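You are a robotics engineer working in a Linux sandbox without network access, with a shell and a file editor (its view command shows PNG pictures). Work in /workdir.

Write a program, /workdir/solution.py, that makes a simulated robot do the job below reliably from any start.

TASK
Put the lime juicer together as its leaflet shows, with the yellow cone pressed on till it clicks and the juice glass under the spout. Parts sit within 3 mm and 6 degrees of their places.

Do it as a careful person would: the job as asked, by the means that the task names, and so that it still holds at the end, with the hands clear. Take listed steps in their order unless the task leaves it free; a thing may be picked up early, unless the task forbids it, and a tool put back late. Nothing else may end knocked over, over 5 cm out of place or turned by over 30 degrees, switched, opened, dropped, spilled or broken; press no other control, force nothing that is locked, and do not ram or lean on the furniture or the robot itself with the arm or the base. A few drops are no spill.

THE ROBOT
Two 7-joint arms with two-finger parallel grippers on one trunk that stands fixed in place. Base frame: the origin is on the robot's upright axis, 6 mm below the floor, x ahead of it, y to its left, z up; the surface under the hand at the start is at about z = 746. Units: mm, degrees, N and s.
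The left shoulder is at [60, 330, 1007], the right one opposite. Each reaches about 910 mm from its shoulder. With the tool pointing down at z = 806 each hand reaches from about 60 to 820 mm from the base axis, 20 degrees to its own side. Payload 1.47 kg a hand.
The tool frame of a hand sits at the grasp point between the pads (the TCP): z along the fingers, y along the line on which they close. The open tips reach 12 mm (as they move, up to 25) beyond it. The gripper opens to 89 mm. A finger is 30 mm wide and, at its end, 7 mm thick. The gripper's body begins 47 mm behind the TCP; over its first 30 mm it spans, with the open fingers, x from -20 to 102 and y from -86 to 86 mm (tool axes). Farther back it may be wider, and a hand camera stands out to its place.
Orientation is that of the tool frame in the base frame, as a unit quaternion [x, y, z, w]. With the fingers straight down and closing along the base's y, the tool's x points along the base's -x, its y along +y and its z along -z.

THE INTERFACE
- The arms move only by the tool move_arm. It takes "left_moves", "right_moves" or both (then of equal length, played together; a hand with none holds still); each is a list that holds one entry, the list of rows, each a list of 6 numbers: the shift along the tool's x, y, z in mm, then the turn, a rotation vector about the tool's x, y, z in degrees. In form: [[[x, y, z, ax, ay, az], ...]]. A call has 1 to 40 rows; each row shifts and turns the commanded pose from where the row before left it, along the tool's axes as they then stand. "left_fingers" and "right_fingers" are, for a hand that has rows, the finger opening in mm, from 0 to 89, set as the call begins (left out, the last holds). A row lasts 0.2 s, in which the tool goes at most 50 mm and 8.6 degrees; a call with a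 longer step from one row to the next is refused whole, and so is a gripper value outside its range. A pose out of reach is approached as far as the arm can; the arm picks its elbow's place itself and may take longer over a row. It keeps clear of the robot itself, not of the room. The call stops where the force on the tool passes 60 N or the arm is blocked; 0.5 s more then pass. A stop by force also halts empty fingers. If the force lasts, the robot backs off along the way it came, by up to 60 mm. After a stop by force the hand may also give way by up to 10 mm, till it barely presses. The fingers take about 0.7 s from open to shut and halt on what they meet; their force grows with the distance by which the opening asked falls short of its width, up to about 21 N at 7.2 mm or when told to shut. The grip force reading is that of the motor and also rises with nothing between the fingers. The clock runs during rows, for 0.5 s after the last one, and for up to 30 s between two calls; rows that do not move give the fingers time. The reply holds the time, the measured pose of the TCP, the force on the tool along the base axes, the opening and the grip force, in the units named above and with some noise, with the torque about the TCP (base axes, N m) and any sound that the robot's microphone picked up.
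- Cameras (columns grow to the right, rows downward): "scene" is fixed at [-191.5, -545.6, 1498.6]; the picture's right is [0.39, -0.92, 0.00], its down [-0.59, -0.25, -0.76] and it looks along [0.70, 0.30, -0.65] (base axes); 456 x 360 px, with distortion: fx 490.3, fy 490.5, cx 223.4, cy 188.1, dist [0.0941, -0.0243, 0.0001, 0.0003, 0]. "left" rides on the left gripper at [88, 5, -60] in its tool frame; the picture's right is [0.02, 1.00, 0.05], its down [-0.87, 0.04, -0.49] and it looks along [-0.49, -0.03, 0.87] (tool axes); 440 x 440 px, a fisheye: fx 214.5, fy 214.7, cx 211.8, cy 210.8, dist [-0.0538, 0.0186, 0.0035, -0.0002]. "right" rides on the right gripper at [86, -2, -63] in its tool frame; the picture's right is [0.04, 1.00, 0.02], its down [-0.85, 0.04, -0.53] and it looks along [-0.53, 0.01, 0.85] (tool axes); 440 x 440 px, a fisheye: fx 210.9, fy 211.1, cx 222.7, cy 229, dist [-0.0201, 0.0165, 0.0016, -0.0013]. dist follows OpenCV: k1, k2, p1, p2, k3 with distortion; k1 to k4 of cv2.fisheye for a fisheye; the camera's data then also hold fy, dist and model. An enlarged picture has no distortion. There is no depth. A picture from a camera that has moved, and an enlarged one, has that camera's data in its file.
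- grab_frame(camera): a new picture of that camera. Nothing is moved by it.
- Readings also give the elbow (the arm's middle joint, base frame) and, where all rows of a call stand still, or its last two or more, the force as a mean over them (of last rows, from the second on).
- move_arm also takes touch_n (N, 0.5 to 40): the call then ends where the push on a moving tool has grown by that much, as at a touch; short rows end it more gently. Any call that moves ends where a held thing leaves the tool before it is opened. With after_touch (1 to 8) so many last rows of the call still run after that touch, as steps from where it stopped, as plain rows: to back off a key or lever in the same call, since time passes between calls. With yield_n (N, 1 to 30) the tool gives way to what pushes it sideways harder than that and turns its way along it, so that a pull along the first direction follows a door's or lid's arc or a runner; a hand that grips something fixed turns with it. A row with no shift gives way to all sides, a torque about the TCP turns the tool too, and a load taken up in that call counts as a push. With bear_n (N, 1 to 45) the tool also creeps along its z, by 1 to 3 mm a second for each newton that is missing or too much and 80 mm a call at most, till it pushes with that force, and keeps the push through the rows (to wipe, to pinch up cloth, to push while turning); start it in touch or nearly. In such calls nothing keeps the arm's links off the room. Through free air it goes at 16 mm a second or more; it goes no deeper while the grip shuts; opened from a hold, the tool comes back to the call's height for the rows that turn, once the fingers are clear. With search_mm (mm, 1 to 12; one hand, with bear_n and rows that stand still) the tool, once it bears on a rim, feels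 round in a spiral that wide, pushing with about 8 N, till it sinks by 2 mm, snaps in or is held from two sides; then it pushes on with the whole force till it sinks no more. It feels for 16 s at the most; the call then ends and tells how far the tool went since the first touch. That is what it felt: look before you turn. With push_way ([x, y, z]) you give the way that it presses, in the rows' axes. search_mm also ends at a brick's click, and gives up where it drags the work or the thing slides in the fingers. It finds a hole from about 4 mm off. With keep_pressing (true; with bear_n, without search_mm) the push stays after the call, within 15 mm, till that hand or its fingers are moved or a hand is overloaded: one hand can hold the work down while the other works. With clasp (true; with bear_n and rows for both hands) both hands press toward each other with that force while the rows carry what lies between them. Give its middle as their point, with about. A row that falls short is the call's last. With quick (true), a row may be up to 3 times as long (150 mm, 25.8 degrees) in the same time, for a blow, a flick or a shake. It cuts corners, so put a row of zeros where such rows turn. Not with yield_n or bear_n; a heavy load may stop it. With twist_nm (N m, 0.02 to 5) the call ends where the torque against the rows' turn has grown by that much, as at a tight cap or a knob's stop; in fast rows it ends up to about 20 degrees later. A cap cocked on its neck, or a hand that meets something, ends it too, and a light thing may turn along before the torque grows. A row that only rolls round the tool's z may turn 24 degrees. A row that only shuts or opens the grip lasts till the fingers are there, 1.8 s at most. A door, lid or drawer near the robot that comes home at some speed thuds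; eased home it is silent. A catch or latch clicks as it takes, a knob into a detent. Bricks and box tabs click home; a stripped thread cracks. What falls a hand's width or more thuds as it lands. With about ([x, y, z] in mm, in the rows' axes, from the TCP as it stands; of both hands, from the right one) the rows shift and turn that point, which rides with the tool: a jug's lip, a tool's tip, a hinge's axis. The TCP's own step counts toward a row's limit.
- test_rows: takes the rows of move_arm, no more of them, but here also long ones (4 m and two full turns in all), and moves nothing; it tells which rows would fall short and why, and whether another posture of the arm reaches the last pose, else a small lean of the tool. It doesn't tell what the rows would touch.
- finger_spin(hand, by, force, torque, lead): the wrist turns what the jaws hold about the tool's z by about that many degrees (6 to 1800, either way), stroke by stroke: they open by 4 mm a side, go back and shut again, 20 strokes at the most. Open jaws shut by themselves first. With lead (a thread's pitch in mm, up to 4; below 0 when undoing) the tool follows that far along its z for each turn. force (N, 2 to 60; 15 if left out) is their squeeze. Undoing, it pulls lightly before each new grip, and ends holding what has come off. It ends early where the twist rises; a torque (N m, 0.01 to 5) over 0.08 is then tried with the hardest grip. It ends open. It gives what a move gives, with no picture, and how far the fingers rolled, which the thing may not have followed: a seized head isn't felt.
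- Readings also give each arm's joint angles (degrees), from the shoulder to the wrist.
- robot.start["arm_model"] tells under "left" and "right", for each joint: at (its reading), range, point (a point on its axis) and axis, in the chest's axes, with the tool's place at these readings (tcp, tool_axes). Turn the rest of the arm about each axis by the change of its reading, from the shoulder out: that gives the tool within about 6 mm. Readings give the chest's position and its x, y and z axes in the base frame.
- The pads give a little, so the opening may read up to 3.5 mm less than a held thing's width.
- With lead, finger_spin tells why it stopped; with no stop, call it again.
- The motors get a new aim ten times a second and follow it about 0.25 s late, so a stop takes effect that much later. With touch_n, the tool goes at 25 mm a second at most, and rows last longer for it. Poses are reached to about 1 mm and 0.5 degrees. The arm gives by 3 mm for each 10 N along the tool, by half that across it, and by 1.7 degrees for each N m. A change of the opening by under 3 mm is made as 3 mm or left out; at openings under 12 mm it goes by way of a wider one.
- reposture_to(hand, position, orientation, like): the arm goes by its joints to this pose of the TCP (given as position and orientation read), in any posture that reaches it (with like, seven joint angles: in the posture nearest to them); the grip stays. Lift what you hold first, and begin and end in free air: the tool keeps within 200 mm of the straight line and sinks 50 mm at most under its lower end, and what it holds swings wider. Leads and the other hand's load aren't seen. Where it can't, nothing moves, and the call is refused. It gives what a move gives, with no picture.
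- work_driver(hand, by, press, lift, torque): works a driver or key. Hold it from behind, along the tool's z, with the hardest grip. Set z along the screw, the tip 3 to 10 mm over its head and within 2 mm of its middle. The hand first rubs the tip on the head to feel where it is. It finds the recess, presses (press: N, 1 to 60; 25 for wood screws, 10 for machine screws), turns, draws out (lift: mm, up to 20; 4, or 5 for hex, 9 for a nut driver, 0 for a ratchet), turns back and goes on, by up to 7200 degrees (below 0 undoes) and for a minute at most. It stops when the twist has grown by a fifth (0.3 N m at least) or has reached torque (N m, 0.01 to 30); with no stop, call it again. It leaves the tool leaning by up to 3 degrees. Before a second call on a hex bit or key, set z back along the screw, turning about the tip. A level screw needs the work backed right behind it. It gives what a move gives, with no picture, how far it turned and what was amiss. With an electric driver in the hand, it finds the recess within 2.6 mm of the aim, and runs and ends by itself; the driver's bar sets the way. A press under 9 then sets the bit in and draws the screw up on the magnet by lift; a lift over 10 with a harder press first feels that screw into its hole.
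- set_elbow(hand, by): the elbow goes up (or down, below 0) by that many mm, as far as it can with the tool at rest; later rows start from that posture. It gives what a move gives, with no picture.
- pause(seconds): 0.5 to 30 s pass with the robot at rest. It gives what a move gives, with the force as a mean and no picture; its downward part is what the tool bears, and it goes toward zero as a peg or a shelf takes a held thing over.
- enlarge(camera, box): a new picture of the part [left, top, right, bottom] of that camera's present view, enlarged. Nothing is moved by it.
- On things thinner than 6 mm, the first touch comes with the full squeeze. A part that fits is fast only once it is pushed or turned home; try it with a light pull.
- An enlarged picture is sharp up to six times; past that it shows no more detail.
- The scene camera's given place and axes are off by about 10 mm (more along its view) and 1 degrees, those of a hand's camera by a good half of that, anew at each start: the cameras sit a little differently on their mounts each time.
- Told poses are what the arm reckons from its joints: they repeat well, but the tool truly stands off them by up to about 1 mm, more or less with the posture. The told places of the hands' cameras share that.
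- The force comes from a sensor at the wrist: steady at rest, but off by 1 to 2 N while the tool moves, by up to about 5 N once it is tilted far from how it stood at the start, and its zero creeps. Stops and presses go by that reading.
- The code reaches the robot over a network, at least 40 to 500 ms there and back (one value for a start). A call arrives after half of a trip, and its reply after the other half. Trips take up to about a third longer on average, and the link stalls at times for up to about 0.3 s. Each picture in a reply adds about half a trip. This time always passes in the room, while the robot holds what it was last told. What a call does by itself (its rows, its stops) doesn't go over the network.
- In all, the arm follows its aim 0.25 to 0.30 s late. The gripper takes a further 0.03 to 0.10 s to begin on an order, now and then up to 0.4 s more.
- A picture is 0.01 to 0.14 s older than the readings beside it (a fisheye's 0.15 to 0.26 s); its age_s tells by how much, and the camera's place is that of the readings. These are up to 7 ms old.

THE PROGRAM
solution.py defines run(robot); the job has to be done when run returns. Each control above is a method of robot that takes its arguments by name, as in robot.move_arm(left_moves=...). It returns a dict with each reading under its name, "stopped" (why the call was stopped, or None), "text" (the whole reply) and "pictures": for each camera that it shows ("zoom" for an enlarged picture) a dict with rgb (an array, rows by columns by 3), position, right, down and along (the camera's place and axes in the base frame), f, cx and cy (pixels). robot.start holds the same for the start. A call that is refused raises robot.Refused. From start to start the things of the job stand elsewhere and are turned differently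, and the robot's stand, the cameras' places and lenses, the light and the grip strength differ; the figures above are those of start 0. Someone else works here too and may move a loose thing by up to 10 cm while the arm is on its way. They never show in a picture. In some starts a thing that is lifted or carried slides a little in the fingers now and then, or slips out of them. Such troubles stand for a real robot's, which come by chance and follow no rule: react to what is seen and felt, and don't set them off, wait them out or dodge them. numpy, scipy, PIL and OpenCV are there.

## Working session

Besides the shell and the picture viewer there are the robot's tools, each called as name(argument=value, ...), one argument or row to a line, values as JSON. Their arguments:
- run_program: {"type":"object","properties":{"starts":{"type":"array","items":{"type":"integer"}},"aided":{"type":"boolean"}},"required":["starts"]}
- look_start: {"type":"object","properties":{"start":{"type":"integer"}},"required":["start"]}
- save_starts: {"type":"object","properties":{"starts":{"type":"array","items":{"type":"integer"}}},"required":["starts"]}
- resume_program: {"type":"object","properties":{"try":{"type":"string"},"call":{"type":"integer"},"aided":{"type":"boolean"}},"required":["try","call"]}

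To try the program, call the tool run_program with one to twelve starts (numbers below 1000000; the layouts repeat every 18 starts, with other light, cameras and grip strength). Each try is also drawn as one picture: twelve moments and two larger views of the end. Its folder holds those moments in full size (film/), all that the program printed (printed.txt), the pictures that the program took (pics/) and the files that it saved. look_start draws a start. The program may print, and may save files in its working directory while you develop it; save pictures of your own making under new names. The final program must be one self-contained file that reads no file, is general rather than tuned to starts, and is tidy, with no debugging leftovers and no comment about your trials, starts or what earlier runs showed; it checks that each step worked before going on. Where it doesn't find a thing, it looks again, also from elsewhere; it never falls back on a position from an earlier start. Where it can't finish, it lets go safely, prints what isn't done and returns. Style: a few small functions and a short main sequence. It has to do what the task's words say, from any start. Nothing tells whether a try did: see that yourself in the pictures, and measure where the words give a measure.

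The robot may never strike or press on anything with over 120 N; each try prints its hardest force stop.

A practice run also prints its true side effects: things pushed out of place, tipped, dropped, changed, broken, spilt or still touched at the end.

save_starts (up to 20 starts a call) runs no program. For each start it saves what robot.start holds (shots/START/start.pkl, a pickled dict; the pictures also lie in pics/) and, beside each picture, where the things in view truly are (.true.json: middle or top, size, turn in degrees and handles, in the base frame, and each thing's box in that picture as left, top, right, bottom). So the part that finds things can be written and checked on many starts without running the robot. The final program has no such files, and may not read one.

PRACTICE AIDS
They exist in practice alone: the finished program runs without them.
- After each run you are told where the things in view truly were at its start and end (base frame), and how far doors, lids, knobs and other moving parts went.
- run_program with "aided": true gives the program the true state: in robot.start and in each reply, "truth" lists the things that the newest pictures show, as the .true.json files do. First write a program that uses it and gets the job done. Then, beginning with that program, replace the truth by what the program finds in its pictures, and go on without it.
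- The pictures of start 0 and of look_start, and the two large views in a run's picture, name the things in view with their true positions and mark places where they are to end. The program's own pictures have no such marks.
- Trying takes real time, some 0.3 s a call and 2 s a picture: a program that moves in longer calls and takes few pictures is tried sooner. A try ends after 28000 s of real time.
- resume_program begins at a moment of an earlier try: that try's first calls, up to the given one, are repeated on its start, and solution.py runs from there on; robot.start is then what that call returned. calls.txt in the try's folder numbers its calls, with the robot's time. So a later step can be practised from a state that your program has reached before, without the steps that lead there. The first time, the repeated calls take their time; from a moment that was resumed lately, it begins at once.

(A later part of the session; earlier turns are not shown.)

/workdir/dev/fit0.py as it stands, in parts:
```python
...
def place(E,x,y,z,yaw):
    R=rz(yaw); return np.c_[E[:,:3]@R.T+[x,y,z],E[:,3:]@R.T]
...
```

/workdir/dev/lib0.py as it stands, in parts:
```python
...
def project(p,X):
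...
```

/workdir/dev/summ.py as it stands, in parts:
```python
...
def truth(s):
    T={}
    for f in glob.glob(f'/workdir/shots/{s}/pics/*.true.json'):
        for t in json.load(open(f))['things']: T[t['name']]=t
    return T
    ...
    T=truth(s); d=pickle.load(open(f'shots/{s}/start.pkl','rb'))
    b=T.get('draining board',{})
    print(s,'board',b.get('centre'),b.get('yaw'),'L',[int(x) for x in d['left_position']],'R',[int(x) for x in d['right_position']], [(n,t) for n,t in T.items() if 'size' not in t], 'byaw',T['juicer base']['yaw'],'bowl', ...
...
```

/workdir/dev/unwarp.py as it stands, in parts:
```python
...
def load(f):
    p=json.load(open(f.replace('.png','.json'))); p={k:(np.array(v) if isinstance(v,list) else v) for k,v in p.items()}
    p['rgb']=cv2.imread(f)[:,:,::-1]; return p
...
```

View /workdir/pics/m.png

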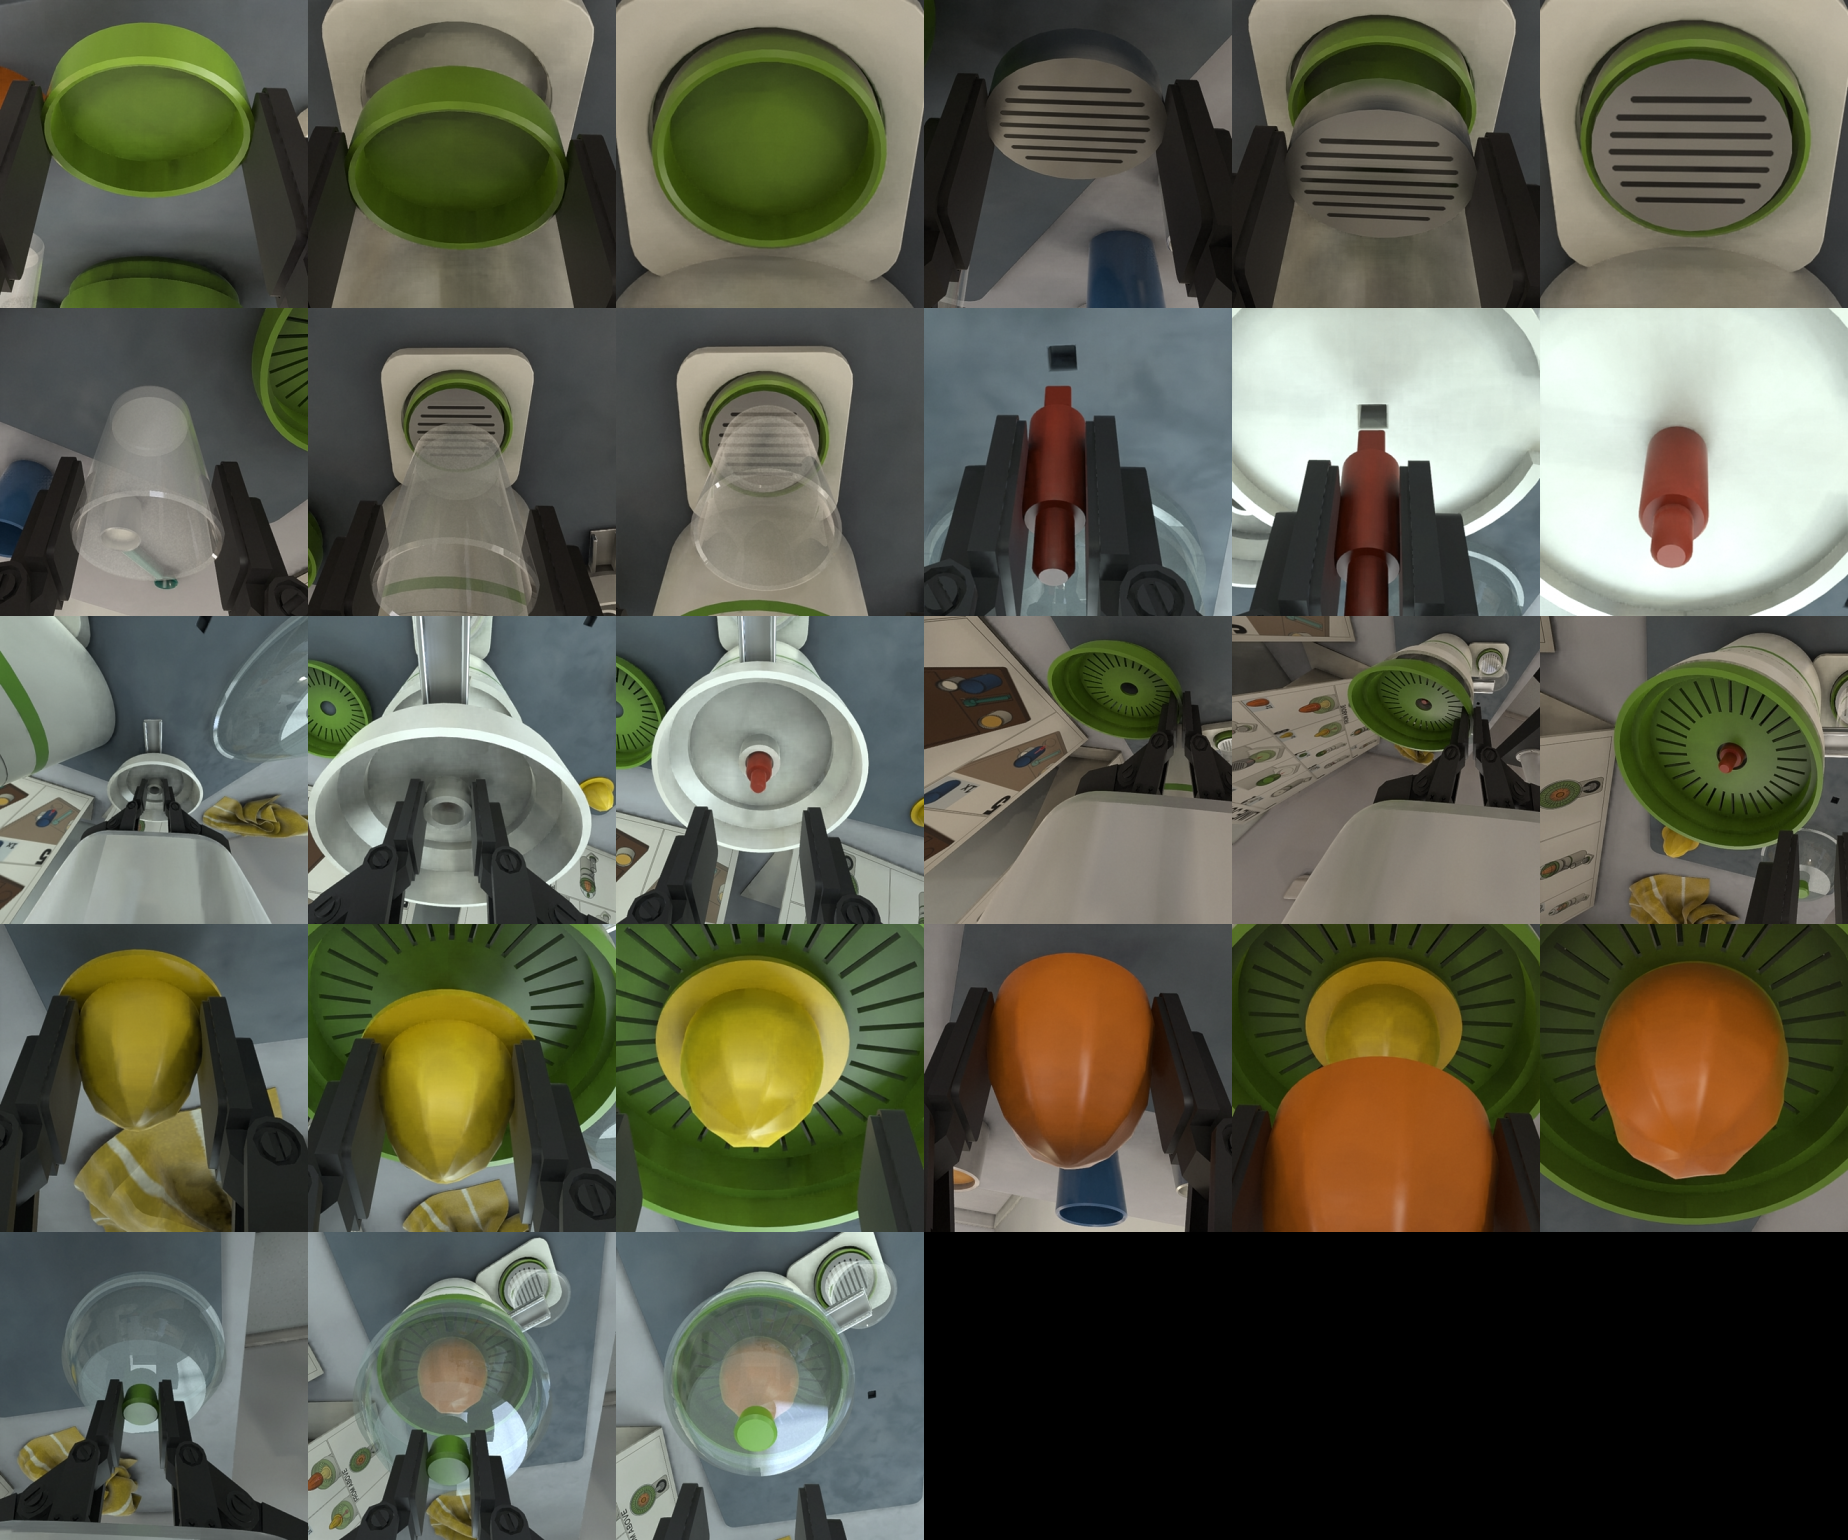

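```bash
cd /workdir; head -26 runs/006_start4/printed.txt | sed 's/stop:stopped in row.*//; s/stop:None//; s/T\[[^]]*\]//' | cut -c1-190; cp solution.py dev/mech_test.py
```

```text
drip cup grip t10.9 right p[386.2, -133.2, 788.0] F[0.1, -0.1, 0.0]  o57.7 g23.7 
  lift t12.9 right p[386.7, -134.1, 818.3] F[0.2, 0.0, -0.3]  o57.7 g24.5  [([388.0, -134.0, 795.0], -66.0, 0, [788.0, 803.0])]
  touch foot 8.3 t22.6 right p[455.7, -34.5, 796.3] F[-0.6, -0.7, 1.3]  o57.7 g24.0 
  end [([456.0, -35.0, 771.0], -37.0, 0, [763.0, 779.0])] []
drip grid grip t38.6 right p[633.2, -260.0, 788.2] F[-0.1, 0.1, 0.2]  o50.5 g23.6 
  lift t40.4 right p[634.9, -260.7, 817.2] F[0.0, 0.2, -0.4]  o50.5 g24.1  [([635.0, -261.0, 793.0], 118.0, 0, [786.0, 800.0])]
  touch foot 14.4 t54.8 right p[455.2, -34.3, 802.3] F[-0.3, 0.0, 0.5]  o50.5 g24.5 
  end [([456.0, -35.0, 774.0], -71.0, 0, [767.0, 781.0])] []
juice glass grip t68.2 right p[530.6, -241.3, 824.5] F[0.1, -0.2, -0.3]  o49.9 g23.5 
  lift t70.1 right p[531.3, -241.3, 855.3] F[0.0, 0.0, -1.7]  o49.9 g24.3  [([532.0, -242.0, 822.0], -137.0, 0, [788.0, 857.0])]
  touch foot 23.5 t80.5 right p[456.0, -33.9, 848.4] F[0.2, -0.1, 0.1]  o49.9 g23.7 
  end [([456.0, -33.0, 815.0], -58.0, 0, [781.0, 850.0])] []
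drive spindle grip t99.1 left p[423.8, 103.2, 800.7] F[0.0, 0.2, 0.4]  o15.9 g23.3 
  lift t100.8 left p[425.0, 102.1, 830.2] F[0.1, 0.1, -0.1]  o15.7 g23.4  [([425.0, 101.0, 810.0], 89.0, 1, [780.0, 840.0])]
  touch foot 107.1 t110.6 left p[546.7, -3.3, 907.4] F[-0.2, 0.2, 0.9]  o15.7 g23.9 
  end [([547.0, -4.0, 887.0], 109.0, 0, [857.0, 917.0])] []
juice bowl grip t123.4 left p[588.9, 149.5, 788.8] F[-0.3, 0.0, 0.3]  o26.4 g23.9 
  lift t125.1 left p[588.6, 148.3, 817.8] F[0.1, 0.4, -0.6]  o26.4 g24.2  [([575.0, 140.0, 806.0], -59.0, 0, [786.0, 826.0])]
  touch foot 114.4 t135.8 left p[547.0, -3.9, 902.6] F[0.0, -0.2, 0.6]  o26.4 g23.5 
  end [([532.0, -10.0, 891.0], -71.0, 0, [871.0, 910.0])] []
pulp sieve grip t154.0 right p[550.3, -165.0, 800.1] F[0.3, 1.3, 4.2]  o4.9 g23.0 
  lift t155.7 right p[548.4, -166.2, 825.7] F[-0.2, 0.0, -1.1]  o4.9 g23.1  [([607.0, -166.0, 797.0], -62.0, 0, [782.0, 812.0])]
  touch foot 140.7 t164.5 right p[491.4, -23.1, 938.5] F[-0.1, 0.0, 0.2]  o4.9 g22.6 
  end [([547.0, -3.0, 910.0], -42.0, 0, [896.0, 925.0])] []
small cone grip t183.3 left p[617.6, 256.2, 785.4] F[-0.7, 0.0, 0.7]  o39.7 g23.3 
  lift t185.2 left p[617.4, 256.8, 816.0] F[-0.2, 0.1, 0.1]  o39.7 g23.7  [([618.0, 256.0, 807.0], 32.0, 0, [788.0, 826.0])]
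```

save_starts(
  starts=[18,19,20,21,22,23,24,25,26,27,28,29,30,31,32,33,34,35,36,37],
)

```text
shots/18: start.pkl, pics/000_scene.true.json, pics/000_right.true.json, pics/000_left.true.json
shots/19: start.pkl, pics/000_scene.true.json, pics/000_right.true.json, pics/000_left.true.json
shots/20: start.pkl, pics/000_scene.true.json, pics/000_right.true.json, pics/000_left.true.json
shots/21: start.pkl, pics/000_scene.true.json, pics/000_right.true.json, pics/000_left.true.json
shots/22: start.pkl, pics/000_scene.true.json, pics/000_right.true.json, pics/000_left.true.json
shots/23: start.pkl, pics/000_scene.true.json, pics/000_right.true.json, pics/000_left.true.json
shots/24: start.pkl, pics/000_scene.true.json, pics/000_right.true.json, pics/000_left.true.json
shots/25: start.pkl, pics/000_scene.true.json, pics/000_right.true.json, pics/000_left.true.json
shots/26: start.pkl, pics/000_scene.true.json, pics/000_right.true.json, pics/000_left.true.json
shots/27: start.pkl, pics/000_scene.true.json, pics/000_right.true.json, pics/000_left.true.json
shots/28: start.pkl, pics/000_scene.true.json, pics/000_right.true.json, pics/000_left.true.json
shots/29: start.pkl, pics/000_scene.true.json, pics/000_right.true.json, pics/000_left.true.json
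shots/30: start.pkl, pics/000_scene.true.json, pics/000_right.true.json, pics/000_left.true.json
shots/31: start.pkl, pics/000_scene.true.json, pics/000_right.true.json, pics/000_left.true.json
shots/32: start.pkl, pics/000_scene.true.json, pics/000_right.true.json, pics/000_left.true.json
shots/33: start.pkl, pics/000_scene.true.json, pics/000_right.true.json, pics/000_left.true.json
shots/34: start.pkl, pics/000_scene.true.json, pics/000_right.true.json, pics/000_left.true.json
shots/35: start.pkl, pics/000_scene.true.json, pics/000_right.true.json, pics/000_left.true.json
shots/36: start.pkl, pics/000_scene.true.json, pics/000_right.true.json, pics/000_left.true.json
shots/37: start.pkl, pics/000_scene.true.json, pics/000_right.true.json, pics/000_left.true.json
```

save_starts(
  starts=[38,39,40,41,42,43,44,45,46,47,48,49,50,51,52,53,54,55,56,57],
)

```text
shots/38: start.pkl, pics/000_scene.true.json, pics/000_right.true.json, pics/000_left.true.json
shots/39: start.pkl, pics/000_scene.true.json, pics/000_right.true.json, pics/000_left.true.json
shots/40: start.pkl, pics/000_scene.true.json, pics/000_right.true.json, pics/000_left.true.json
shots/41: start.pkl, pics/000_scene.true.json, pics/000_right.true.json, pics/000_left.true.json
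shots/42: start.pkl, pics/000_scene.true.json, pics/000_right.true.json, pics/000_left.true.json
shots/43: start.pkl, pics/000_scene.true.json, pics/000_right.true.json, pics/000_left.true.json
shots/44: start.pkl, pics/000_scene.true.json, pics/000_right.true.json, pics/000_left.true.json
shots/45: start.pkl, pics/000_scene.true.json, pics/000_right.true.json, pics/000_left.true.json
shots/46: start.pkl, pics/000_scene.true.json, pics/000_right.true.json, pics/000_left.true.json
shots/47: start.pkl, pics/000_scene.true.json, pics/000_right.true.json, pics/000_left.true.json
shots/48: start.pkl, pics/000_scene.true.json, pics/000_right.true.json, pics/000_left.true.json
shots/49: start.pkl, pics/000_scene.true.json, pics/000_right.true.json, pics/000_left.true.json
shots/50: start.pkl, pics/000_scene.true.json, pics/000_right.true.json, pics/000_left.true.json
shots/51: start.pkl, pics/000_scene.true.json, pics/000_right.true.json, pics/000_left.true.json
shots/52: start.pkl, pics/000_scene.true.json, pics/000_right.true.json, pics/000_left.true.json
shots/53: start.pkl, pics/000_scene.true.json, pics/000_right.true.json, pics/000_left.true.json
shots/54: start.pkl, pics/000_scene.true.json, pics/000_right.true.json, pics/000_left.true.json
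shots/55: start.pkl, pics/000_scene.true.json, pics/000_right.true.json, pics/000_left.true.json
shots/56: start.pkl, pics/000_scene.true.json, pics/000_right.true.json, pics/000_left.true.json
shots/57: start.pkl, pics/000_scene.true.json, pics/000_right.true.json, pics/000_left.true.json
```

```bash
cd /workdir
cat > dev/col.py <<'E'
import sys; sys.path.insert(0,'dev')
from lib0 import *; from summ import truth
np.set_printoptions(precision=2,suppress=True,linewidth=200)
for s in (3,21,39,57,8,26,44):
    T=truth(s); print(s,[(T[n]['centre'],T[n]['yaw']) for n in('juicer base','small cone','drip grid')],T['juicer base']['size'])
S={}
names=['drip cup','pulp sieve','dust cover','drive spindle','large cone','small cone','juicer base','juice glass','drip grid','pudding sample','water beaker','juice bowl']
tilt=0;sz=[];zs=[];far=[]
for s in range(58):
    T=truth(s); d=pickle.load(open(f'shots/{s}/start.pkl','rb')); tilt=max(tilt,max(t.get('tilt',0) for t in T.values())); sz.append(T['juicer base']['size'][1]/193); zs.append(T['juicer base']['foot_top_z'][0])
    for cam in('left','right'):
        p=d['pictures'][cam]; im=p['rgb'].astype(float); px=im[60:380,60:380].reshape(-1,3); px=px[px.sum(1)>np.median(px.sum(1))]; w=np.median(px/px.mean(1)[:,None],0)
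        for n in names:
            if n not in T: continue
            X=np.array(T[n]['centre']); 
            if np.linalg.norm((X-p['position'])[:2])>260: continue
            if n in('dust cover','pudding sample'): X[2]=T[n]['foot_top_z'][1]-6
            if n=='pulp sieve': X[0]+=22
            u,v=np.round(project(p,X)[0]).astype(int)
            c=np.median(im[v-1:v+2,u-1:u+2].reshape(-1,3),0)/w
            S.setdefault(n,[]).append(cv2.cvtColor(np.float32([[c/255]]),cv2.COLOR_RGB2HSV)[0,0])
print(tilt,min(sz),max(sz),min(zs),max(zs))
for n,v in S.items():
    v=np.array(v); v[:,0]=(v[:,0]+60)%360-60; print(f'{n:15s}',len(v),*[np.percentile(v[:,k],[0,5,50,95,100]) for k in range(3)])
E
python3 dev/col.py
```

```text
3 [([548.0, -352.0, 811.0], -138.0), ([801.0, -209.0, 770.0], -164.0), ([435.0, -611.0, 758.0], 37.0)] [113.0, 190.0, 119.0]
21 [([548.0, -352.0, 811.0], -138.0), ([801.0, -209.0, 770.0], -164.0), ([435.0, -611.0, 758.0], 37.0)] [113.0, 190.0, 119.0]
39 [([548.0, -352.0, 811.0], -138.0), ([801.0, -209.0, 770.0], -164.0), ([435.0, -611.0, 758.0], 37.0)] [113.0, 190.0, 119.0]
57 [([548.0, -352.0, 811.0], -138.0), ([801.0, -209.0, 770.0], -164.0), ([435.0, -611.0, 758.0], 37.0)] [113.0, 190.0, 119.0]
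8 [([620.0, -36.0, 798.0], -65.0), ([651.0, 249.0, 758.0], 159.0), ([778.0, -250.0, 746.0], 14.0)] [111.0, 187.0, 117.0]
26 [([620.0, -36.0, 798.0], -65.0), ([651.0, 248.0, 758.0], 159.0), ([778.0, -250.0, 746.0], 14.0)] [111.0, 187.0, 117.0]
44 [([620.0, -36.0, 798.0], -65.0), ([651.0, 248.0, 758.0], 159.0), ([778.0, -250.0, 746.0], 14.0)] [111.0, 187.0, 117.0]
0 0.9430051813471503 1.0103626943005182 740.0 758.0
drip cup        64 [77.31 79.46 84.49 92.08 94.9 ] [0.4  0.48 0.63 0.78 0.82] [0.22 0.26 0.34 0.49 0.58]
dust cover      52 [ 80.44  81.37  85.92  96.82 131.65] [0.16 0.25 0.59 0.73 0.74] [0.26 0.3  0.42 0.59 0.65]
drive spindle   56 [-35.56 -13.88   2.64 215.22 297.31] [0.1  0.19 0.71 0.87 0.95] [0.16 0.21 0.33 0.51 0.78]
juicer base     25 [-15.08  27.05  67.64 152.64 269.72] [0.01 0.02 0.06 0.21 0.3 ] [0.35 0.37 0.51 0.73 0.85]
pulp sieve      16 [78.22 80.88 86.87 93.4  93.95] [0.5  0.52 0.6  0.65 0.65] [0.17 0.21 0.28 0.38 0.44]
large cone      49 [ 6.71 14.44 22.41 29.41 30.79] [0.44 0.55 0.73 0.94 0.98] [0.4  0.45 0.57 0.77 0.85]
juice glass     44 [ 36.34  79.46 196.15 217.38 280.4 ] [0.01 0.02 0.07 0.11 0.13] [0.23 0.25 0.35 0.48 0.55]
drip grid       11 [-56.3  -31.23  48.37 249.75 293.97] [0.   0.01 0.03 0.07 0.07] [0.24 0.26 0.38 0.49 0.52]
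pudding sample  35 [31.19 31.58 37.75 44.7  45.33] [0.46 0.51 0.62 0.71 0.76] [0.5  0.54 0.65 0.86 0.94]
water beaker    22 [209.2  210.82 219.79 233.82 234.87] [0.04 0.18 0.57 1.   1.  ] [0.04 0.04 0.17 0.41 0.73]
small cone      9 [38.79 39.58 43.41 51.03 51.05] [0.67 0.67 0.7  0.83 0.89] [0.4  0.43 0.63 0.84 0.91]
juice bowl      11 [-27.71 -23.21  51.29 143.58 174.68] [0.01 0.01 0.02 0.06 0.06] [0.16 0.19 0.36 0.59 0.64]
```

```bash
cd /workdir; mkdir -p src; cat > src/a_vision.py <<'E'
"""Puts the lime juicer together in the order of its leaflet.

Every part is known by its outline. The hand cameras find it by matching that outline to their
pictures: on the board, again in the fingers, and once more in its seat. Units: mm, degrees, N.
"""
from dataclasses import dataclass
from functools import cached_property
from itertools import product

import cv2
import numpy as np
from numpy.linalg import inv, norm
from scipy.optimize import least_squares
from scipy.spatial.transform import Rotation


class Trouble(Exception):
    """A step did not work."""


# ---------------------------------------------------------------- poses (4 x 4 matrices)

def pose(x=0, y=0, z=0, rx=0, ry=0, rz=0):
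    T = np.eye(4)
    T[:3, :3] = cv2.Rodrigues(np.radians([rx, ry, rz]))[0]
    T[:3, 3] = x, y, z
    return T


def six(T):
    """The shift and rotation vector of a pose."""
    return np.r_[T[:3, 3], Rotation.from_matrix(T[:3, :3]).as_rotvec(degrees=True)]


def apply(T, points):
    return points @ T[..., :3, :3].swapaxes(-1, -2) + T[..., None, :3, 3]


def wrap(angle, period=360):
    return (angle + period / 2) % period - period / 2


def heading(T):
    return np.degrees(np.arctan2(T[1, 0], T[0, 0]))


def tilt(T):
    return np.degrees(np.arccos(np.clip(T[2, 2], -1, 1)))


def span(reach, step):
    return np.arange(-(reach // step), reach // step + 1) * step


def shifted(T, xs, ys):
    """Copies of a pose on a level grid round it."""
    copies = np.tile(T, (len(xs) * len(ys), 1, 1))
    copies[:, :2, 3] += list(product(xs, ys))
    return copies


# ---------------------------------------------------------------- the parts

def ring(r, z, x=0):
    """Edge points of a level circle: rows of place and direction."""
    a = np.linspace(0, 2 * np.pi, int(16 + r), endpoint=False)
    return np.c_[x + r * np.cos(a), r * np.sin(a), 0 * a + z, -np.sin(a), np.cos(a), 0 * a]


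def line(a, b, n):
    way = np.subtract(b, a)
    return np.c_[a + (np.arange(n)[:, None] + .5) / n * way, np.tile(way / norm(way), (n, 1))]


def rectangle(x, y, z, n):
    corners = [(x, y, z), (-x, y, z), (-x, -y, z), (x, -y, z)]
    return [line(corners[k - 1], corners[k], n) for k in range(4)]


@dataclass(eq=False)
class Part:
    """A part in its own axes: z up from the middle of its foot, x toward the drip tray."""
    name: str
    section: list             # outline (radius, z) of its round body
    rings: list               # circular edges (radius, z) that show in pictures
    patch: tuple              # a circle (radius, z) that lies within its colour
    hue: float = None         # None: white, metal or clear
    marks: tuple = ()         # edges that show how it is turned
    period: float = 0         # turn after which it fits again; 0: it fits any way round
    clear: bool = False
    width: float = 0          # grip: the opening,
    tips: float = 0           # the height of the finger tips,
    aside: float = 0          # and the distance from its axis
    seat: tuple = (0, 0)      # its place (x, z) in the juicer
    entry: float = 0          # how far over its seat it meets the parts below
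    drop: float = 0           # how far over its seat the finger tips come to rest
    size = 1.0                # common scale of the whole set, measured at the start

    @property
    def radius(self):
        return max(r for r, _ in self.section) * self.size

    @property
    def height(self):
        return max(z for _, z in self.section) * self.size

    @cached_property
    def raster(self):
        return cv2.fillPoly(np.zeros((640, 400), np.uint8),
                            [np.int32(np.multiply(self.section, 5) + (0, 5))], 1)

    def holds(self, points):
        """Which of these points (own axes) lie in its opaque body."""
        p = points * (5 / self.size)
        row = np.clip(p[..., 2] + 5, 0, 639).astype(int)
        column = np.minimum(np.hypot(p[..., 0], p[..., 1]), 399).astype(int)
        return (self.raster[row, column] > 0) & (not self.clear)

    def edges(self, eye, marks=True):
        """The edge points that show from a place, the flanks of its walls among them."""
        rows = [ring(*circle) for circle in self.rings] + list(self.marks if marks else ())
        x, y, z = eye / self.size
        for (r0, z0), (r1, z1) in zip(self.section, self.section[1:]):
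            if z1 - z0 > 10 and abs(r1 - r0) < .2 * (z1 - z0):
                cosine = (r0 + (z - z0) * (r1 - r0) / (z1 - z0)) / max(np.hypot(x, y), 1e-6)
                for side in (1, -1) if abs(cosine) < .95 else ():
                    a = np.arctan2(y, x) + side * np.arccos(cosine)
                    c, s = np.cos(a), np.sin(a)
                    rows.append(line((r0 * c, r0 * s, z0), (r1 * c, r1 * s, z1), int(4 + (z1 - z0) / 5)))
        rows = np.vstack(rows) * self.size
        return rows[~self.holds(sight_lines(rows[:, :3], eye, 130)).any(1)]

    def paint(self, eye):
        """Points that show its colour, and points beside it that don't."""
        beside = ring(self.radius + 7, 0)[:, :3]
        return ring(*self.patch)[:, :3] * self.size, beside[~self.holds(sight_lines(beside, eye, 130)).any(1)]


class Board(Part):
    def paint(self, eye):
        """The pale table round the dark board, and the board's own border."""
        return [np.vstack([side for d in inset for side in rectangle(158 - d, 311 - d, 0, 6)])[:, :3] * self.size
                for inset in ((-10, -25), (8, 20))]


def sight_lines(points, eye, length):
    way = (eye - points) / norm(eye - points, axis=1)[:, None]
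    return points[:, None] + np.arange(1.5, length, 2)[:, None] * way[:, None]


TRAY = 96.45
BOARD = Board('draining board', [(0, 0)], [], (0, 0), marks=rectangle(158, 311, 0, 25), period=180, clear=True)
BASE = Part('juicer base', [(0, 0), (57.05, 0), (57.05, 120.3), (52.1, 120.3), (52.1, 113.25), (0, 113.25)],
            [(57.05, 120.3), (52.1, 120.3), (57.3, 89), (57.3, 83.6)], (45, 115), period=360,
            marks=[ring(30.5, 12.9, TRAY), line((134.8, -25, 12.9), (134.8, 25, 12.9), 16),
                   *[line((62, y, 12.9), (118, y, 12.9), 16) for y in (39.3, -39.3)],
                   *rectangle(4.55, 4.55, 113.25, 4)])
CUP = Part('drip cup', [(0, 0), (29.25, 0), (29.25, 15.6), (26.2, 15.6), (26.2, 4), (0, 4)],
           [(29.25, 15.4), (26.2, 15.5), (29.25, .5)], (23, 13), hue=86,
           width=58, tips=9, seat=(TRAY, 5.9), entry=7, drop=2.5)
GRID = Part('drip grid', [(0, 0), (25.2, 0), (25.2, 14), (0, 14)], [(25.2, 14), (25.2, 0)], (22.5, 14), period=180,
            marks=[line((4.94 * k + d, -half, 14), (4.94 * k + d, half, 14), 5) for d in (.8, -.8)
                   for k, half in zip(range(-3, 4), (14, 18, 20, 20, 20, 18, 14))],
            width=50.4, tips=8.5, seat=(TRAY, 9.9), entry=12, drop=5)
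GLASS = Part('juice glass', [(0, 0), (20, 0), (25.4, 68.7), (0, 68.7)],
             [(25.4, 68.5), (23, 68.5), (20, 0), (18.6, 8.6)], (14, 10), clear=True,
             width=50, tips=45, seat=(TRAY, 23.7))
SPINDLE = Part('drive spindle', [(0, 0), (3.9, 0), (3.9, 7), (3.9, 13.3), (7, 13.3), (7.9, 14.2), (7.9, 45.3), (7, 46.4),
                                 (4.4, 46.4), (4.4, 58), (3, 60.3), (0, 60.3)],
               [(7.9, 14.2), (7.5, 46), (3, 60.3)], (4, 32), hue=0, period=90,
               marks=[*rectangle(3.95, 3.95, 0, 10),
                      *[line((x, y, 1), (x, y, 8), 4) for x, y in product((3.95, -3.95), repeat=2)]],
               width=15.8, tips=24, seat=(0, 99.9), entry=13.5)
BOWL = Part('juice bowl', [(8.8, 0), (51, 0), (51, 8), (61, 15.5), (61, 39.5), (57.6, 39.5), (57.6, 19), (48, 9.8),
                           (48, 3), (13.6, 3), (13.6, 19.8), (8.8, 19.8)],
            [(61, 39.5), (57.6, 39.5), (61, 15.5), (48, 9.8), (13.5, 19.8), (8.8, 19.8)], (52, 35), period=360,
            marks=[line((92, -8, 2.3), (92, 8, 2.3), 8),
                   *[line((64, y, 9.5), (89, y, 9.5), 12) for y in (9.3, 7.4, -7.4, -9.3)]],
            width=26.6, tips=6, seat=(0, 113.3), entry=47)
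SIEVE = Part('pulp sieve', [(10.3, 0), (56.5, 0), (56.5, 14.8), (60.8, 14.8), (60.8, 29.8), (57.7, 29.8), (57.7, 18),
                            (53.5, 18), (53.5, 4), (10.3, 4)],
             [(60.8, 29.8), (57.7, 29.8), (60.8, 14.8), (10.3, 4)], (52, 26), hue=86,
             width=4.9, tips=20, aside=58.35, seat=(0, 138.2), entry=22)
SMALL_CONE = Part('yellow cone', [(0, 0), (28.6, 0), (28.6, 3.2), (20, 3.2), (20, 16), (16, 27), (10, 35), (4, 38.5), (0, 38.5)],
                  [(28.6, 3.2), (28.6, 0), (20, 3.2), (4, 38.5)], (23, 3), hue=45,
                  width=39.8, tips=6, seat=(0, 146.1), entry=15, drop=4)
LARGE_CONE = Part('orange cone', [(0, 0), (28.6, 0), (28.3, 14), (24, 30), (17, 41), (6, 49.4), (0, 49.4)],
                  [(28.6, 0), (6, 49.4)], (23, 8), hue=22,
                  width=56.5, tips=4, seat=(0, 149.3), entry=36)
COVER = Part('dust cover', [(0, 0), (65.2, 0), (65.2, 8), (62, 25), (39, 55.6), (9.1, 55.6), (11.5, 69.5), (10, 71.2), (0, 71.2)],
             [(65.2, 0), (65.2, 8), (39.1, 55.6), (11.5, 69.5), (10, 71.2)], (7, 68), hue=86, clear=True,
             width=23, tips=58, seat=(0, 159.9), entry=39)


# ---------------------------------------------------------------- seeing

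class View:
    """One picture of a hand's camera. Its mount is the correction of the camera's told place."""

    def __init__(self, picture, mount, white, blockers=()):
        self.picture, self.mount, self.blockers = picture, mount, blockers
        self.told = np.eye(4)
        self.told[:3] = np.transpose([picture[key] for key in ('right', 'down', 'along', 'position')])
        rgb = np.float32(picture['rgb'] / 255 / white)
        self.hsv = cv2.cvtColor(cv2.GaussianBlur(rgb, (0, 0), 1), cv2.COLOR_RGB2HSV)
        smooth = cv2.GaussianBlur(np.sqrt(rgb), (0, 0), .8)
        gx, gy = cv2.Sobel(smooth, -1, 1, 0) / 8, cv2.Sobel(smooth, -1, 0, 1) / 8
        self.slope = np.dstack([(gx * gx - gy * gy).sum(2), 2 * (gx * gy).sum(2)])
        power = cv2.GaussianBlur((gx * gx + gy * gy).sum(2), (0, 0), 1)
        self.grain = cv2.GaussianBlur(self.slope, (0, 0), 1) / (power + 3 * np.median(power) + 2e-5)[..., None]

    @property
    def camera(self):
        return self.told @ self.mount

    def eye(self, T):
        return (inv(T) @ self.camera)[:3, 3]

    def pixels(self, T, points):
        return project(self.picture, apply(inv(self.camera) @ T, points))

    def outline(self, T, edges):
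        """The pixels of edge points, and the directions across the edges there."""
        at = self.pixels(T, edges[:, :3])
        way = self.pixels(T, edges[:, :3] + edges[:, 3:] / 4) - at
        return at, way[..., ::-1] * (-1, 1) / (norm(way, axis=-1)[..., None] + 1e-9)

    def edges(self, part, T, marks=True):
        """The part's edge points that lie in the picture with nothing in front of them."""
        edges = part.edges(self.eye(T), marks)
        at = self.pixels(T, edges[:, :3])
        shown = ((at > 3) & (at < np.subtract(self.hsv.shape[1::-1], 4))).all(1)
        rays = sight_lines(edges[:, :3], self.eye(T), norm(self.eye(T))) if self.blockers else None
        for blocker, at in self.blockers:
            if blocker is not part:
                shown &= ~blocker.holds(apply(inv(at) @ T, rays)).any(1)
        return edges[shown]

    def tone(self, hue):
        """How well each pixel fits a hue; without one, how pale it is."""
        h, s, v = cv2.split(self.hsv)
        if hue is None:
            return 1.5 * np.log(v * (1 - s) + .05)
        slack = 20 if hue > 60 else 11
        return np.clip(2 - abs(wrap(h - hue)) / slack, 0, 1) * np.clip((s - .2) * 5, 0, 1)


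def project(picture, points):
    """The pixels of points given in the camera's axes."""
    x, y, z = points[..., 0], points[..., 1], points[..., 2]
    if picture.get('model') == 'fisheye':
        r = np.sqrt(x * x + y * y) + 1e-9
        angle = np.minimum(np.arctan2(r, z), 1.6)
        gain = angle * np.polyval([*picture['dist'][::-1], 1], angle * angle) / r
    else:
        gain = 1 / np.maximum(z, 1)
    return np.stack([picture['f'] * gain * x + picture['cx'],
                     picture.get('fy', picture['f']) * gain * y + picture['cy']], -1)


def white_of(picture):
    """A camera's colour cast, from the brighter half of a wide view."""
    pixels = picture['rgb'][60:-60, 60:-60].reshape(-1, 3) + 1.
    pixels = pixels[pixels.sum(1) >= np.median(pixels.sum(1))]
    return np.median(pixels / pixels.mean(1)[:, None], 0)


def sample(image, at):
    return cv2.remap(image, np.float32(at), None, cv2.INTER_LINEAR, borderMode=cv2.BORDER_REPLICATE)


def across(image, at, normal):
    """How strongly an edge with this normal shows at these pixels."""
    value, nx, ny = sample(image, at), normal[..., 0], normal[..., 1]
    return value[..., 0] * (nx * nx - ny * ny) + value[..., 1] * 2 * nx * ny


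def scores(view, part, poses, marks=True):
    """How well edges and colour agree with each of some neighbouring poses: 1 at best, 0 by chance."""
    middle = poses[len(poses) // 2]
    edges = view.edges(part, middle, marks)
    if len(edges) < 8:
        return np.zeros(len(poses))
    shape = across(view.grain, *view.outline(poses, edges)).mean(1)
    tone = view.tone(part.hue)
    on, off = (sample(tone, view.pixels(poses, points)).mean(1) for points in part.paint(view.eye(middle)))
    share = .15 if part.hue is None else .4
    return (1 - share) * shape + share * np.clip(on - off, -1, 1)


def turned(views, part, T):
    """The pose turned about its axis to where the part's marks show best."""
    if not part.period:
        return T
    poses = np.array([T @ pose(rz=a) for a in span(part.period / 2, 1)])
    marks = np.vstack(part.marks) * part.size
    return poses[np.argmax(sum(across(view.grain, *view.outline(poses, marks)).mean(1) for view in views))]


def nearest_edges(view, T, edges, reach):
    """For each edge point the edge in the picture within about reach pixels: place, normal and weight."""
    at, normal = view.outline(T, edges)
    steps = span(2 * reach + 1, 1)
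    power = across(view.slope, at[:, None] + steps[:, None] * normal[:, None], normal[:, None])
    g = np.sqrt(np.maximum(power, 0))
    peaks = (g[:, 1:-1] >= g[:, :-2]) & (g[:, 1:-1] > g[:, 2:])
    worth = peaks * g[:, 1:-1] * np.exp(-.5 * (steps[1:-1] / reach) ** 2)
    k, strength = worth.argmax(1) + 1, worth.max(1)
    a, b, c = (g[np.arange(len(k)), k + d] for d in (-1, 0, 1))
    offset = steps[k] + np.clip(.5 * (a - c) / (a - 2 * b + c - 1e-9), -.5, .5)
    return at + offset[:, None] * normal, normal, np.minimum(strength / .02, 1) * (strength > .004)


def fit(views, part, T, slack, size_slack=0, mount_slack=(0,) * 6, reaches=(5, 3, 2, 1.3)):
    """Draws the part's edges onto those in the views. Each slack is the error to be expected:
    of the pose in the part's axes, of its size, of the camera's mount. Gives pose, size factor and mount."""
    slack = np.r_[slack, size_slack, mount_slack]
    free = np.diag(slack)[:, slack > 0]

    def unpack(x):
        d = free @ x
        return T @ pose(*d[:6]), 1 + d[6], pose(*d[7:])

    def as_seen(x):
        at, size, mount = unpack(x)
        return [view.camera @ inv(view.camera @ mount) @ at @ np.diag([size] * 3 + [1]) for view in views]

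    def misfit(x, edges, found):
        return np.concatenate([x] + [((view.pixels(at, e[:, :3]) - aim) * normal).sum(1) * weight
                                     for view, at, e, (aim, normal, weight) in zip(views, as_seen(x), edges, found)])

    x = np.zeros(free.shape[1])
    for reach in reaches:
        edges = [view.edges(part, at) for view, at in zip(views, as_seen(x))]
        if min(map(len, edges)) < 8:
            break
        found = [nearest_edges(view, at, e, reach) for view, at, e in zip(views, as_seen(x), edges)]
        x = least_squares(misfit, x, args=(edges, found), loss='cauchy', f_scale=reach / 2, max_nfev=8).x
    return unpack(x)


def find_board(views, level):
    """The draining board: a dark oblong on a paler table."""
    pale, dark = BOARD.paint(None)
    tones = [view.tone(None) for view in views]
    best = []
    for turn in span(90, 4):
        poses = shifted(pose(550, 0, level, rz=turn), span(300, 15), span(600, 15))
        worth = sum(np.clip(sample(tone, view.pixels(poses, pale)) - sample(tone, view.pixels(poses, dark)),
                            -.5, .5).mean(1) for view, tone in zip(views, tones))
        best.append((worth.max(), poses[worth.argmax()]))
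    T = max(best, key=lambda entry: entry[0])[1]
    return fit(views, BOARD, T, (15, 15, 15, 0, 0, 4), .04, reaches=(8, 5, 3, 2))[:2]


def candidates(views, part, board, taken):
    """The likeliest poses of a part on the board, clear of the parts already found, the best first."""
    poses, worth = [], []
    for x, y in product(span(130, 65), span(300, 65)):
        tile = board @ shifted(pose(x, y, -7 if part is SPINDLE else 0), span(32, 2.6), span(32, 2.6))
        poses.append(tile)
        worth.append(np.mean([scores(view, part, tile, marks=False) for view in views], 0))
    poses, worth = np.concatenate(poses), np.concatenate(worth)
    for other, T in taken.items():
        worth[norm(poses[:, :2, 3] - T[:2, 3], axis=1) < other.radius + part.radius - 12] -= .3
    best = []
    for _ in range(3):
        T = poses[worth.argmax()]
        best.append((worth.max(), turned(views, part, T)))
        worth[norm(poses[:, :2, 3] - T[:2, 3], axis=1) < 30] = -9
    return best
E
cat > dev/t_coarse.py <<'E'
import sys,pickle,time; sys.path[:0]=['dev','src']
from a_vision import *; from summ import truth
NAMES={BASE:'juicer base',SIEVE:'pulp sieve',BOWL:'juice bowl',LARGE_CONE:'large cone',SMALL_CONE:'small cone',CUP:'drip cup',COVER:'dust cover',SPINDLE:'drive spindle',GRID:'drip grid',GLASS:'juice glass'}
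def true_pose(t,s=1):
    n=t['name']; T=pose(*t['centre'][:2],t['foot_top_z'][0],rz=t['yaw']-90)
    return T@pose(-s*{'juicer base':38.9,'juice bowl':15.5}.get(n,0))
if __name__=='__main__':
  for s in eval(sys.argv[1]):
    t0=time.time(); T=truth(s); d=pickle.load(open(f'shots/{s}/start.pkl','rb')); Part.size=.98
    V=[View(p,np.eye(4),white_of(p)) for p in (d['pictures']['left'],d['pictures']['right'])]
    B,k=find_board(V,755); Part.size*=k; b=T.get('draining board')
    out=f"{s} dz{B[2,3]-T['juicer base']['foot_top_z'][0]:.0f} ds{Part.size-T['juicer base']['size'][1]/193:.3f} "+(f"b{norm(B[:2,3]-b['centre'][:2]):.0f}/{wrap(heading(B)-b['yaw']-90,180):.0f}" if b else '')
    taken={}
    for part,n in NAMES.items():
        c=candidates(V,part,B,taken); taken[part]=c[0][1]; G=true_pose(T[n]); e=[norm(x[1][:2,3]-G[:2,3]) for x in c]
        dy=wrap(heading(c[0][1])-heading(G))
        if e[0]>12 or c[0][0]-c[1][0]<.05 or (part is BASE and abs(dy)>5): out+=f" | {n} e{np.round(e)} w{np.round([x[0] for x in c],2)}"+(f' dy{dy:.0f}' if part is BASE else '')
    print(out,f'{time.time()-t0:.0f}s',flush=True)
E
export OMP_NUM_THREADS=1 OPENBLAS_NUM_THREADS=1; (python3 dev/t_coarse.py "range(0,9)" > /tmp/a.txt 2>&1 &  python3 dev/t_coarse.py "range(9,18)" > /tmp/b.txt 2>&1; wait); cat /tmp/a.txt /tmp/b.txt
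```

```text
0 dz2 ds0.012 b3/-0 | juice glass e[298.   7. 526.] w[0.27 0.25 0.2 ] 11s
1 dz-2 ds-0.007 b10/-0 10s
2 dz5 ds-0.013 b8/1 | small cone e[ 13. 528. 464.] w[0.69 0.36 0.32] | juice glass e[  5. 218. 262.] w[0.36 0.32 0.28] 10s
3 dz-1 ds0.018  10s
4 dz-0 ds-0.007 b4/0 10s
5 dz-23 ds0.035 b10/-1 | juicer base e[ 13.  19. 288.] w[0.68 0.38 0.32] dy-1 | pulp sieve e[ 15.  19. 248.] w[0.55 0.31 0.28] | drip grid e[ 20. 312. 119.] w[0.61 0.48 0.32] | juice glass e[ 14. 254. 205.] w[0.45 0.25 0.24] 10s
6 dz-13 ds0.029 b2/-1 10s
Traceback (most recent call last):
  File "/workdir/dev/t_coarse.py", line 15, in <module>
    c=candidates(V,part,B,taken); taken[part]=c[0][1]; G=true_pose(T[n]); e=[norm(x[1][:2,3]-G[:2,3]) for x in c]
  File "/workdir/src/a_vision.py", line 362, in candidates
    worth.append(np.mean([scores(view, part, tile, marks=False) for view in views], 0))
                          ~~~~~~^^^^^^^^^^^^^^^^^^^^^^^^^^^^^^^
  File "/workdir/src/a_vision.py", line 286, in scores
    on, off = (sample(tone, view.pixels(poses, points)).mean(1) for points in part.paint(view.eye(middle)))
    ^^^^^^^
  File "/workdir/src/a_vision.py", line 286, in <genexpr>
    on, off = (sample(tone, view.pixels(poses, points)).mean(1) for points in part.paint(view.eye(middle)))
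               ~~~~~~^^^^^^^^^^^^^^^^^^^^^^^^^^^^^^^^^^
  File "/workdir/src/a_vision.py", line 269, in sample
    return cv2.remap(image, np.float32(at), None, cv2.INTER_LINEAR, borderMode=cv2.BORDER_REPLICATE)
           ~~~~~~~~~^^^^^^^^^^^^^^^^^^^^^^^^^^^^^^^^^^^^^^^^^^^^^^^^^^^^^^^^^^^^^^^^^^^^^^^^^^^^^^^^
cv2.error: OpenCV(4.12.0) /io/opencv/modules/imgproc/src/imgwarp.cpp:1703: error: (-215:Assertion failed) !_map1.empty() in function 'remap'

Traceback (most recent call last):
  File "/workdir/dev/t_coarse.py", line 15, in <module>
    c=candidates(V,part,B,taken); taken[part]=c[0][1]; G=true_pose(T[n]); e=[norm(x[1][:2,3]-G[:2,3]) for x in c]
  File "/workdir/src/a_vision.py", line 362, in candidates
    worth.append(np.mean([scores(view, part, tile, marks=False) for view in views], 0))
                          ~~~~~~^^^^^^^^^^^^^^^^^^^^^^^^^^^^^^^
  File "/workdir/src/a_vision.py", line 286, in scores
    on, off = (sample(tone, view.pixels(poses, points)).mean(1) for points in part.paint(view.eye(middle)))
    ^^^^^^^
  File "/workdir/src/a_vision.py", line 286, in <genexpr>
    on, off = (sample(tone, view.pixels(poses, points)).mean(1) for points in part.paint(view.eye(middle)))
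               ~~~~~~^^^^^^^^^^^^^^^^^^^^^^^^^^^^^^^^^^
  File "/workdir/src/a_vision.py", line 269, in sample
    return cv2.remap(image, np.float32(at), None, cv2.INTER_LINEAR, borderMode=cv2.BORDER_REPLICATE)
           ~~~~~~~~~^^^^^^^^^^^^^^^^^^^^^^^^^^^^^^^^^^^^^^^^^^^^^^^^^^^^^^^^^^^^^^^^^^^^^^^^^^^^^^^^
cv2.error: OpenCV(4.12.0) /io/opencv/modules/imgproc/src/imgwarp.cpp:1703: error: (-215:Assertion failed) !_map1.empty() in function 'remap'
```

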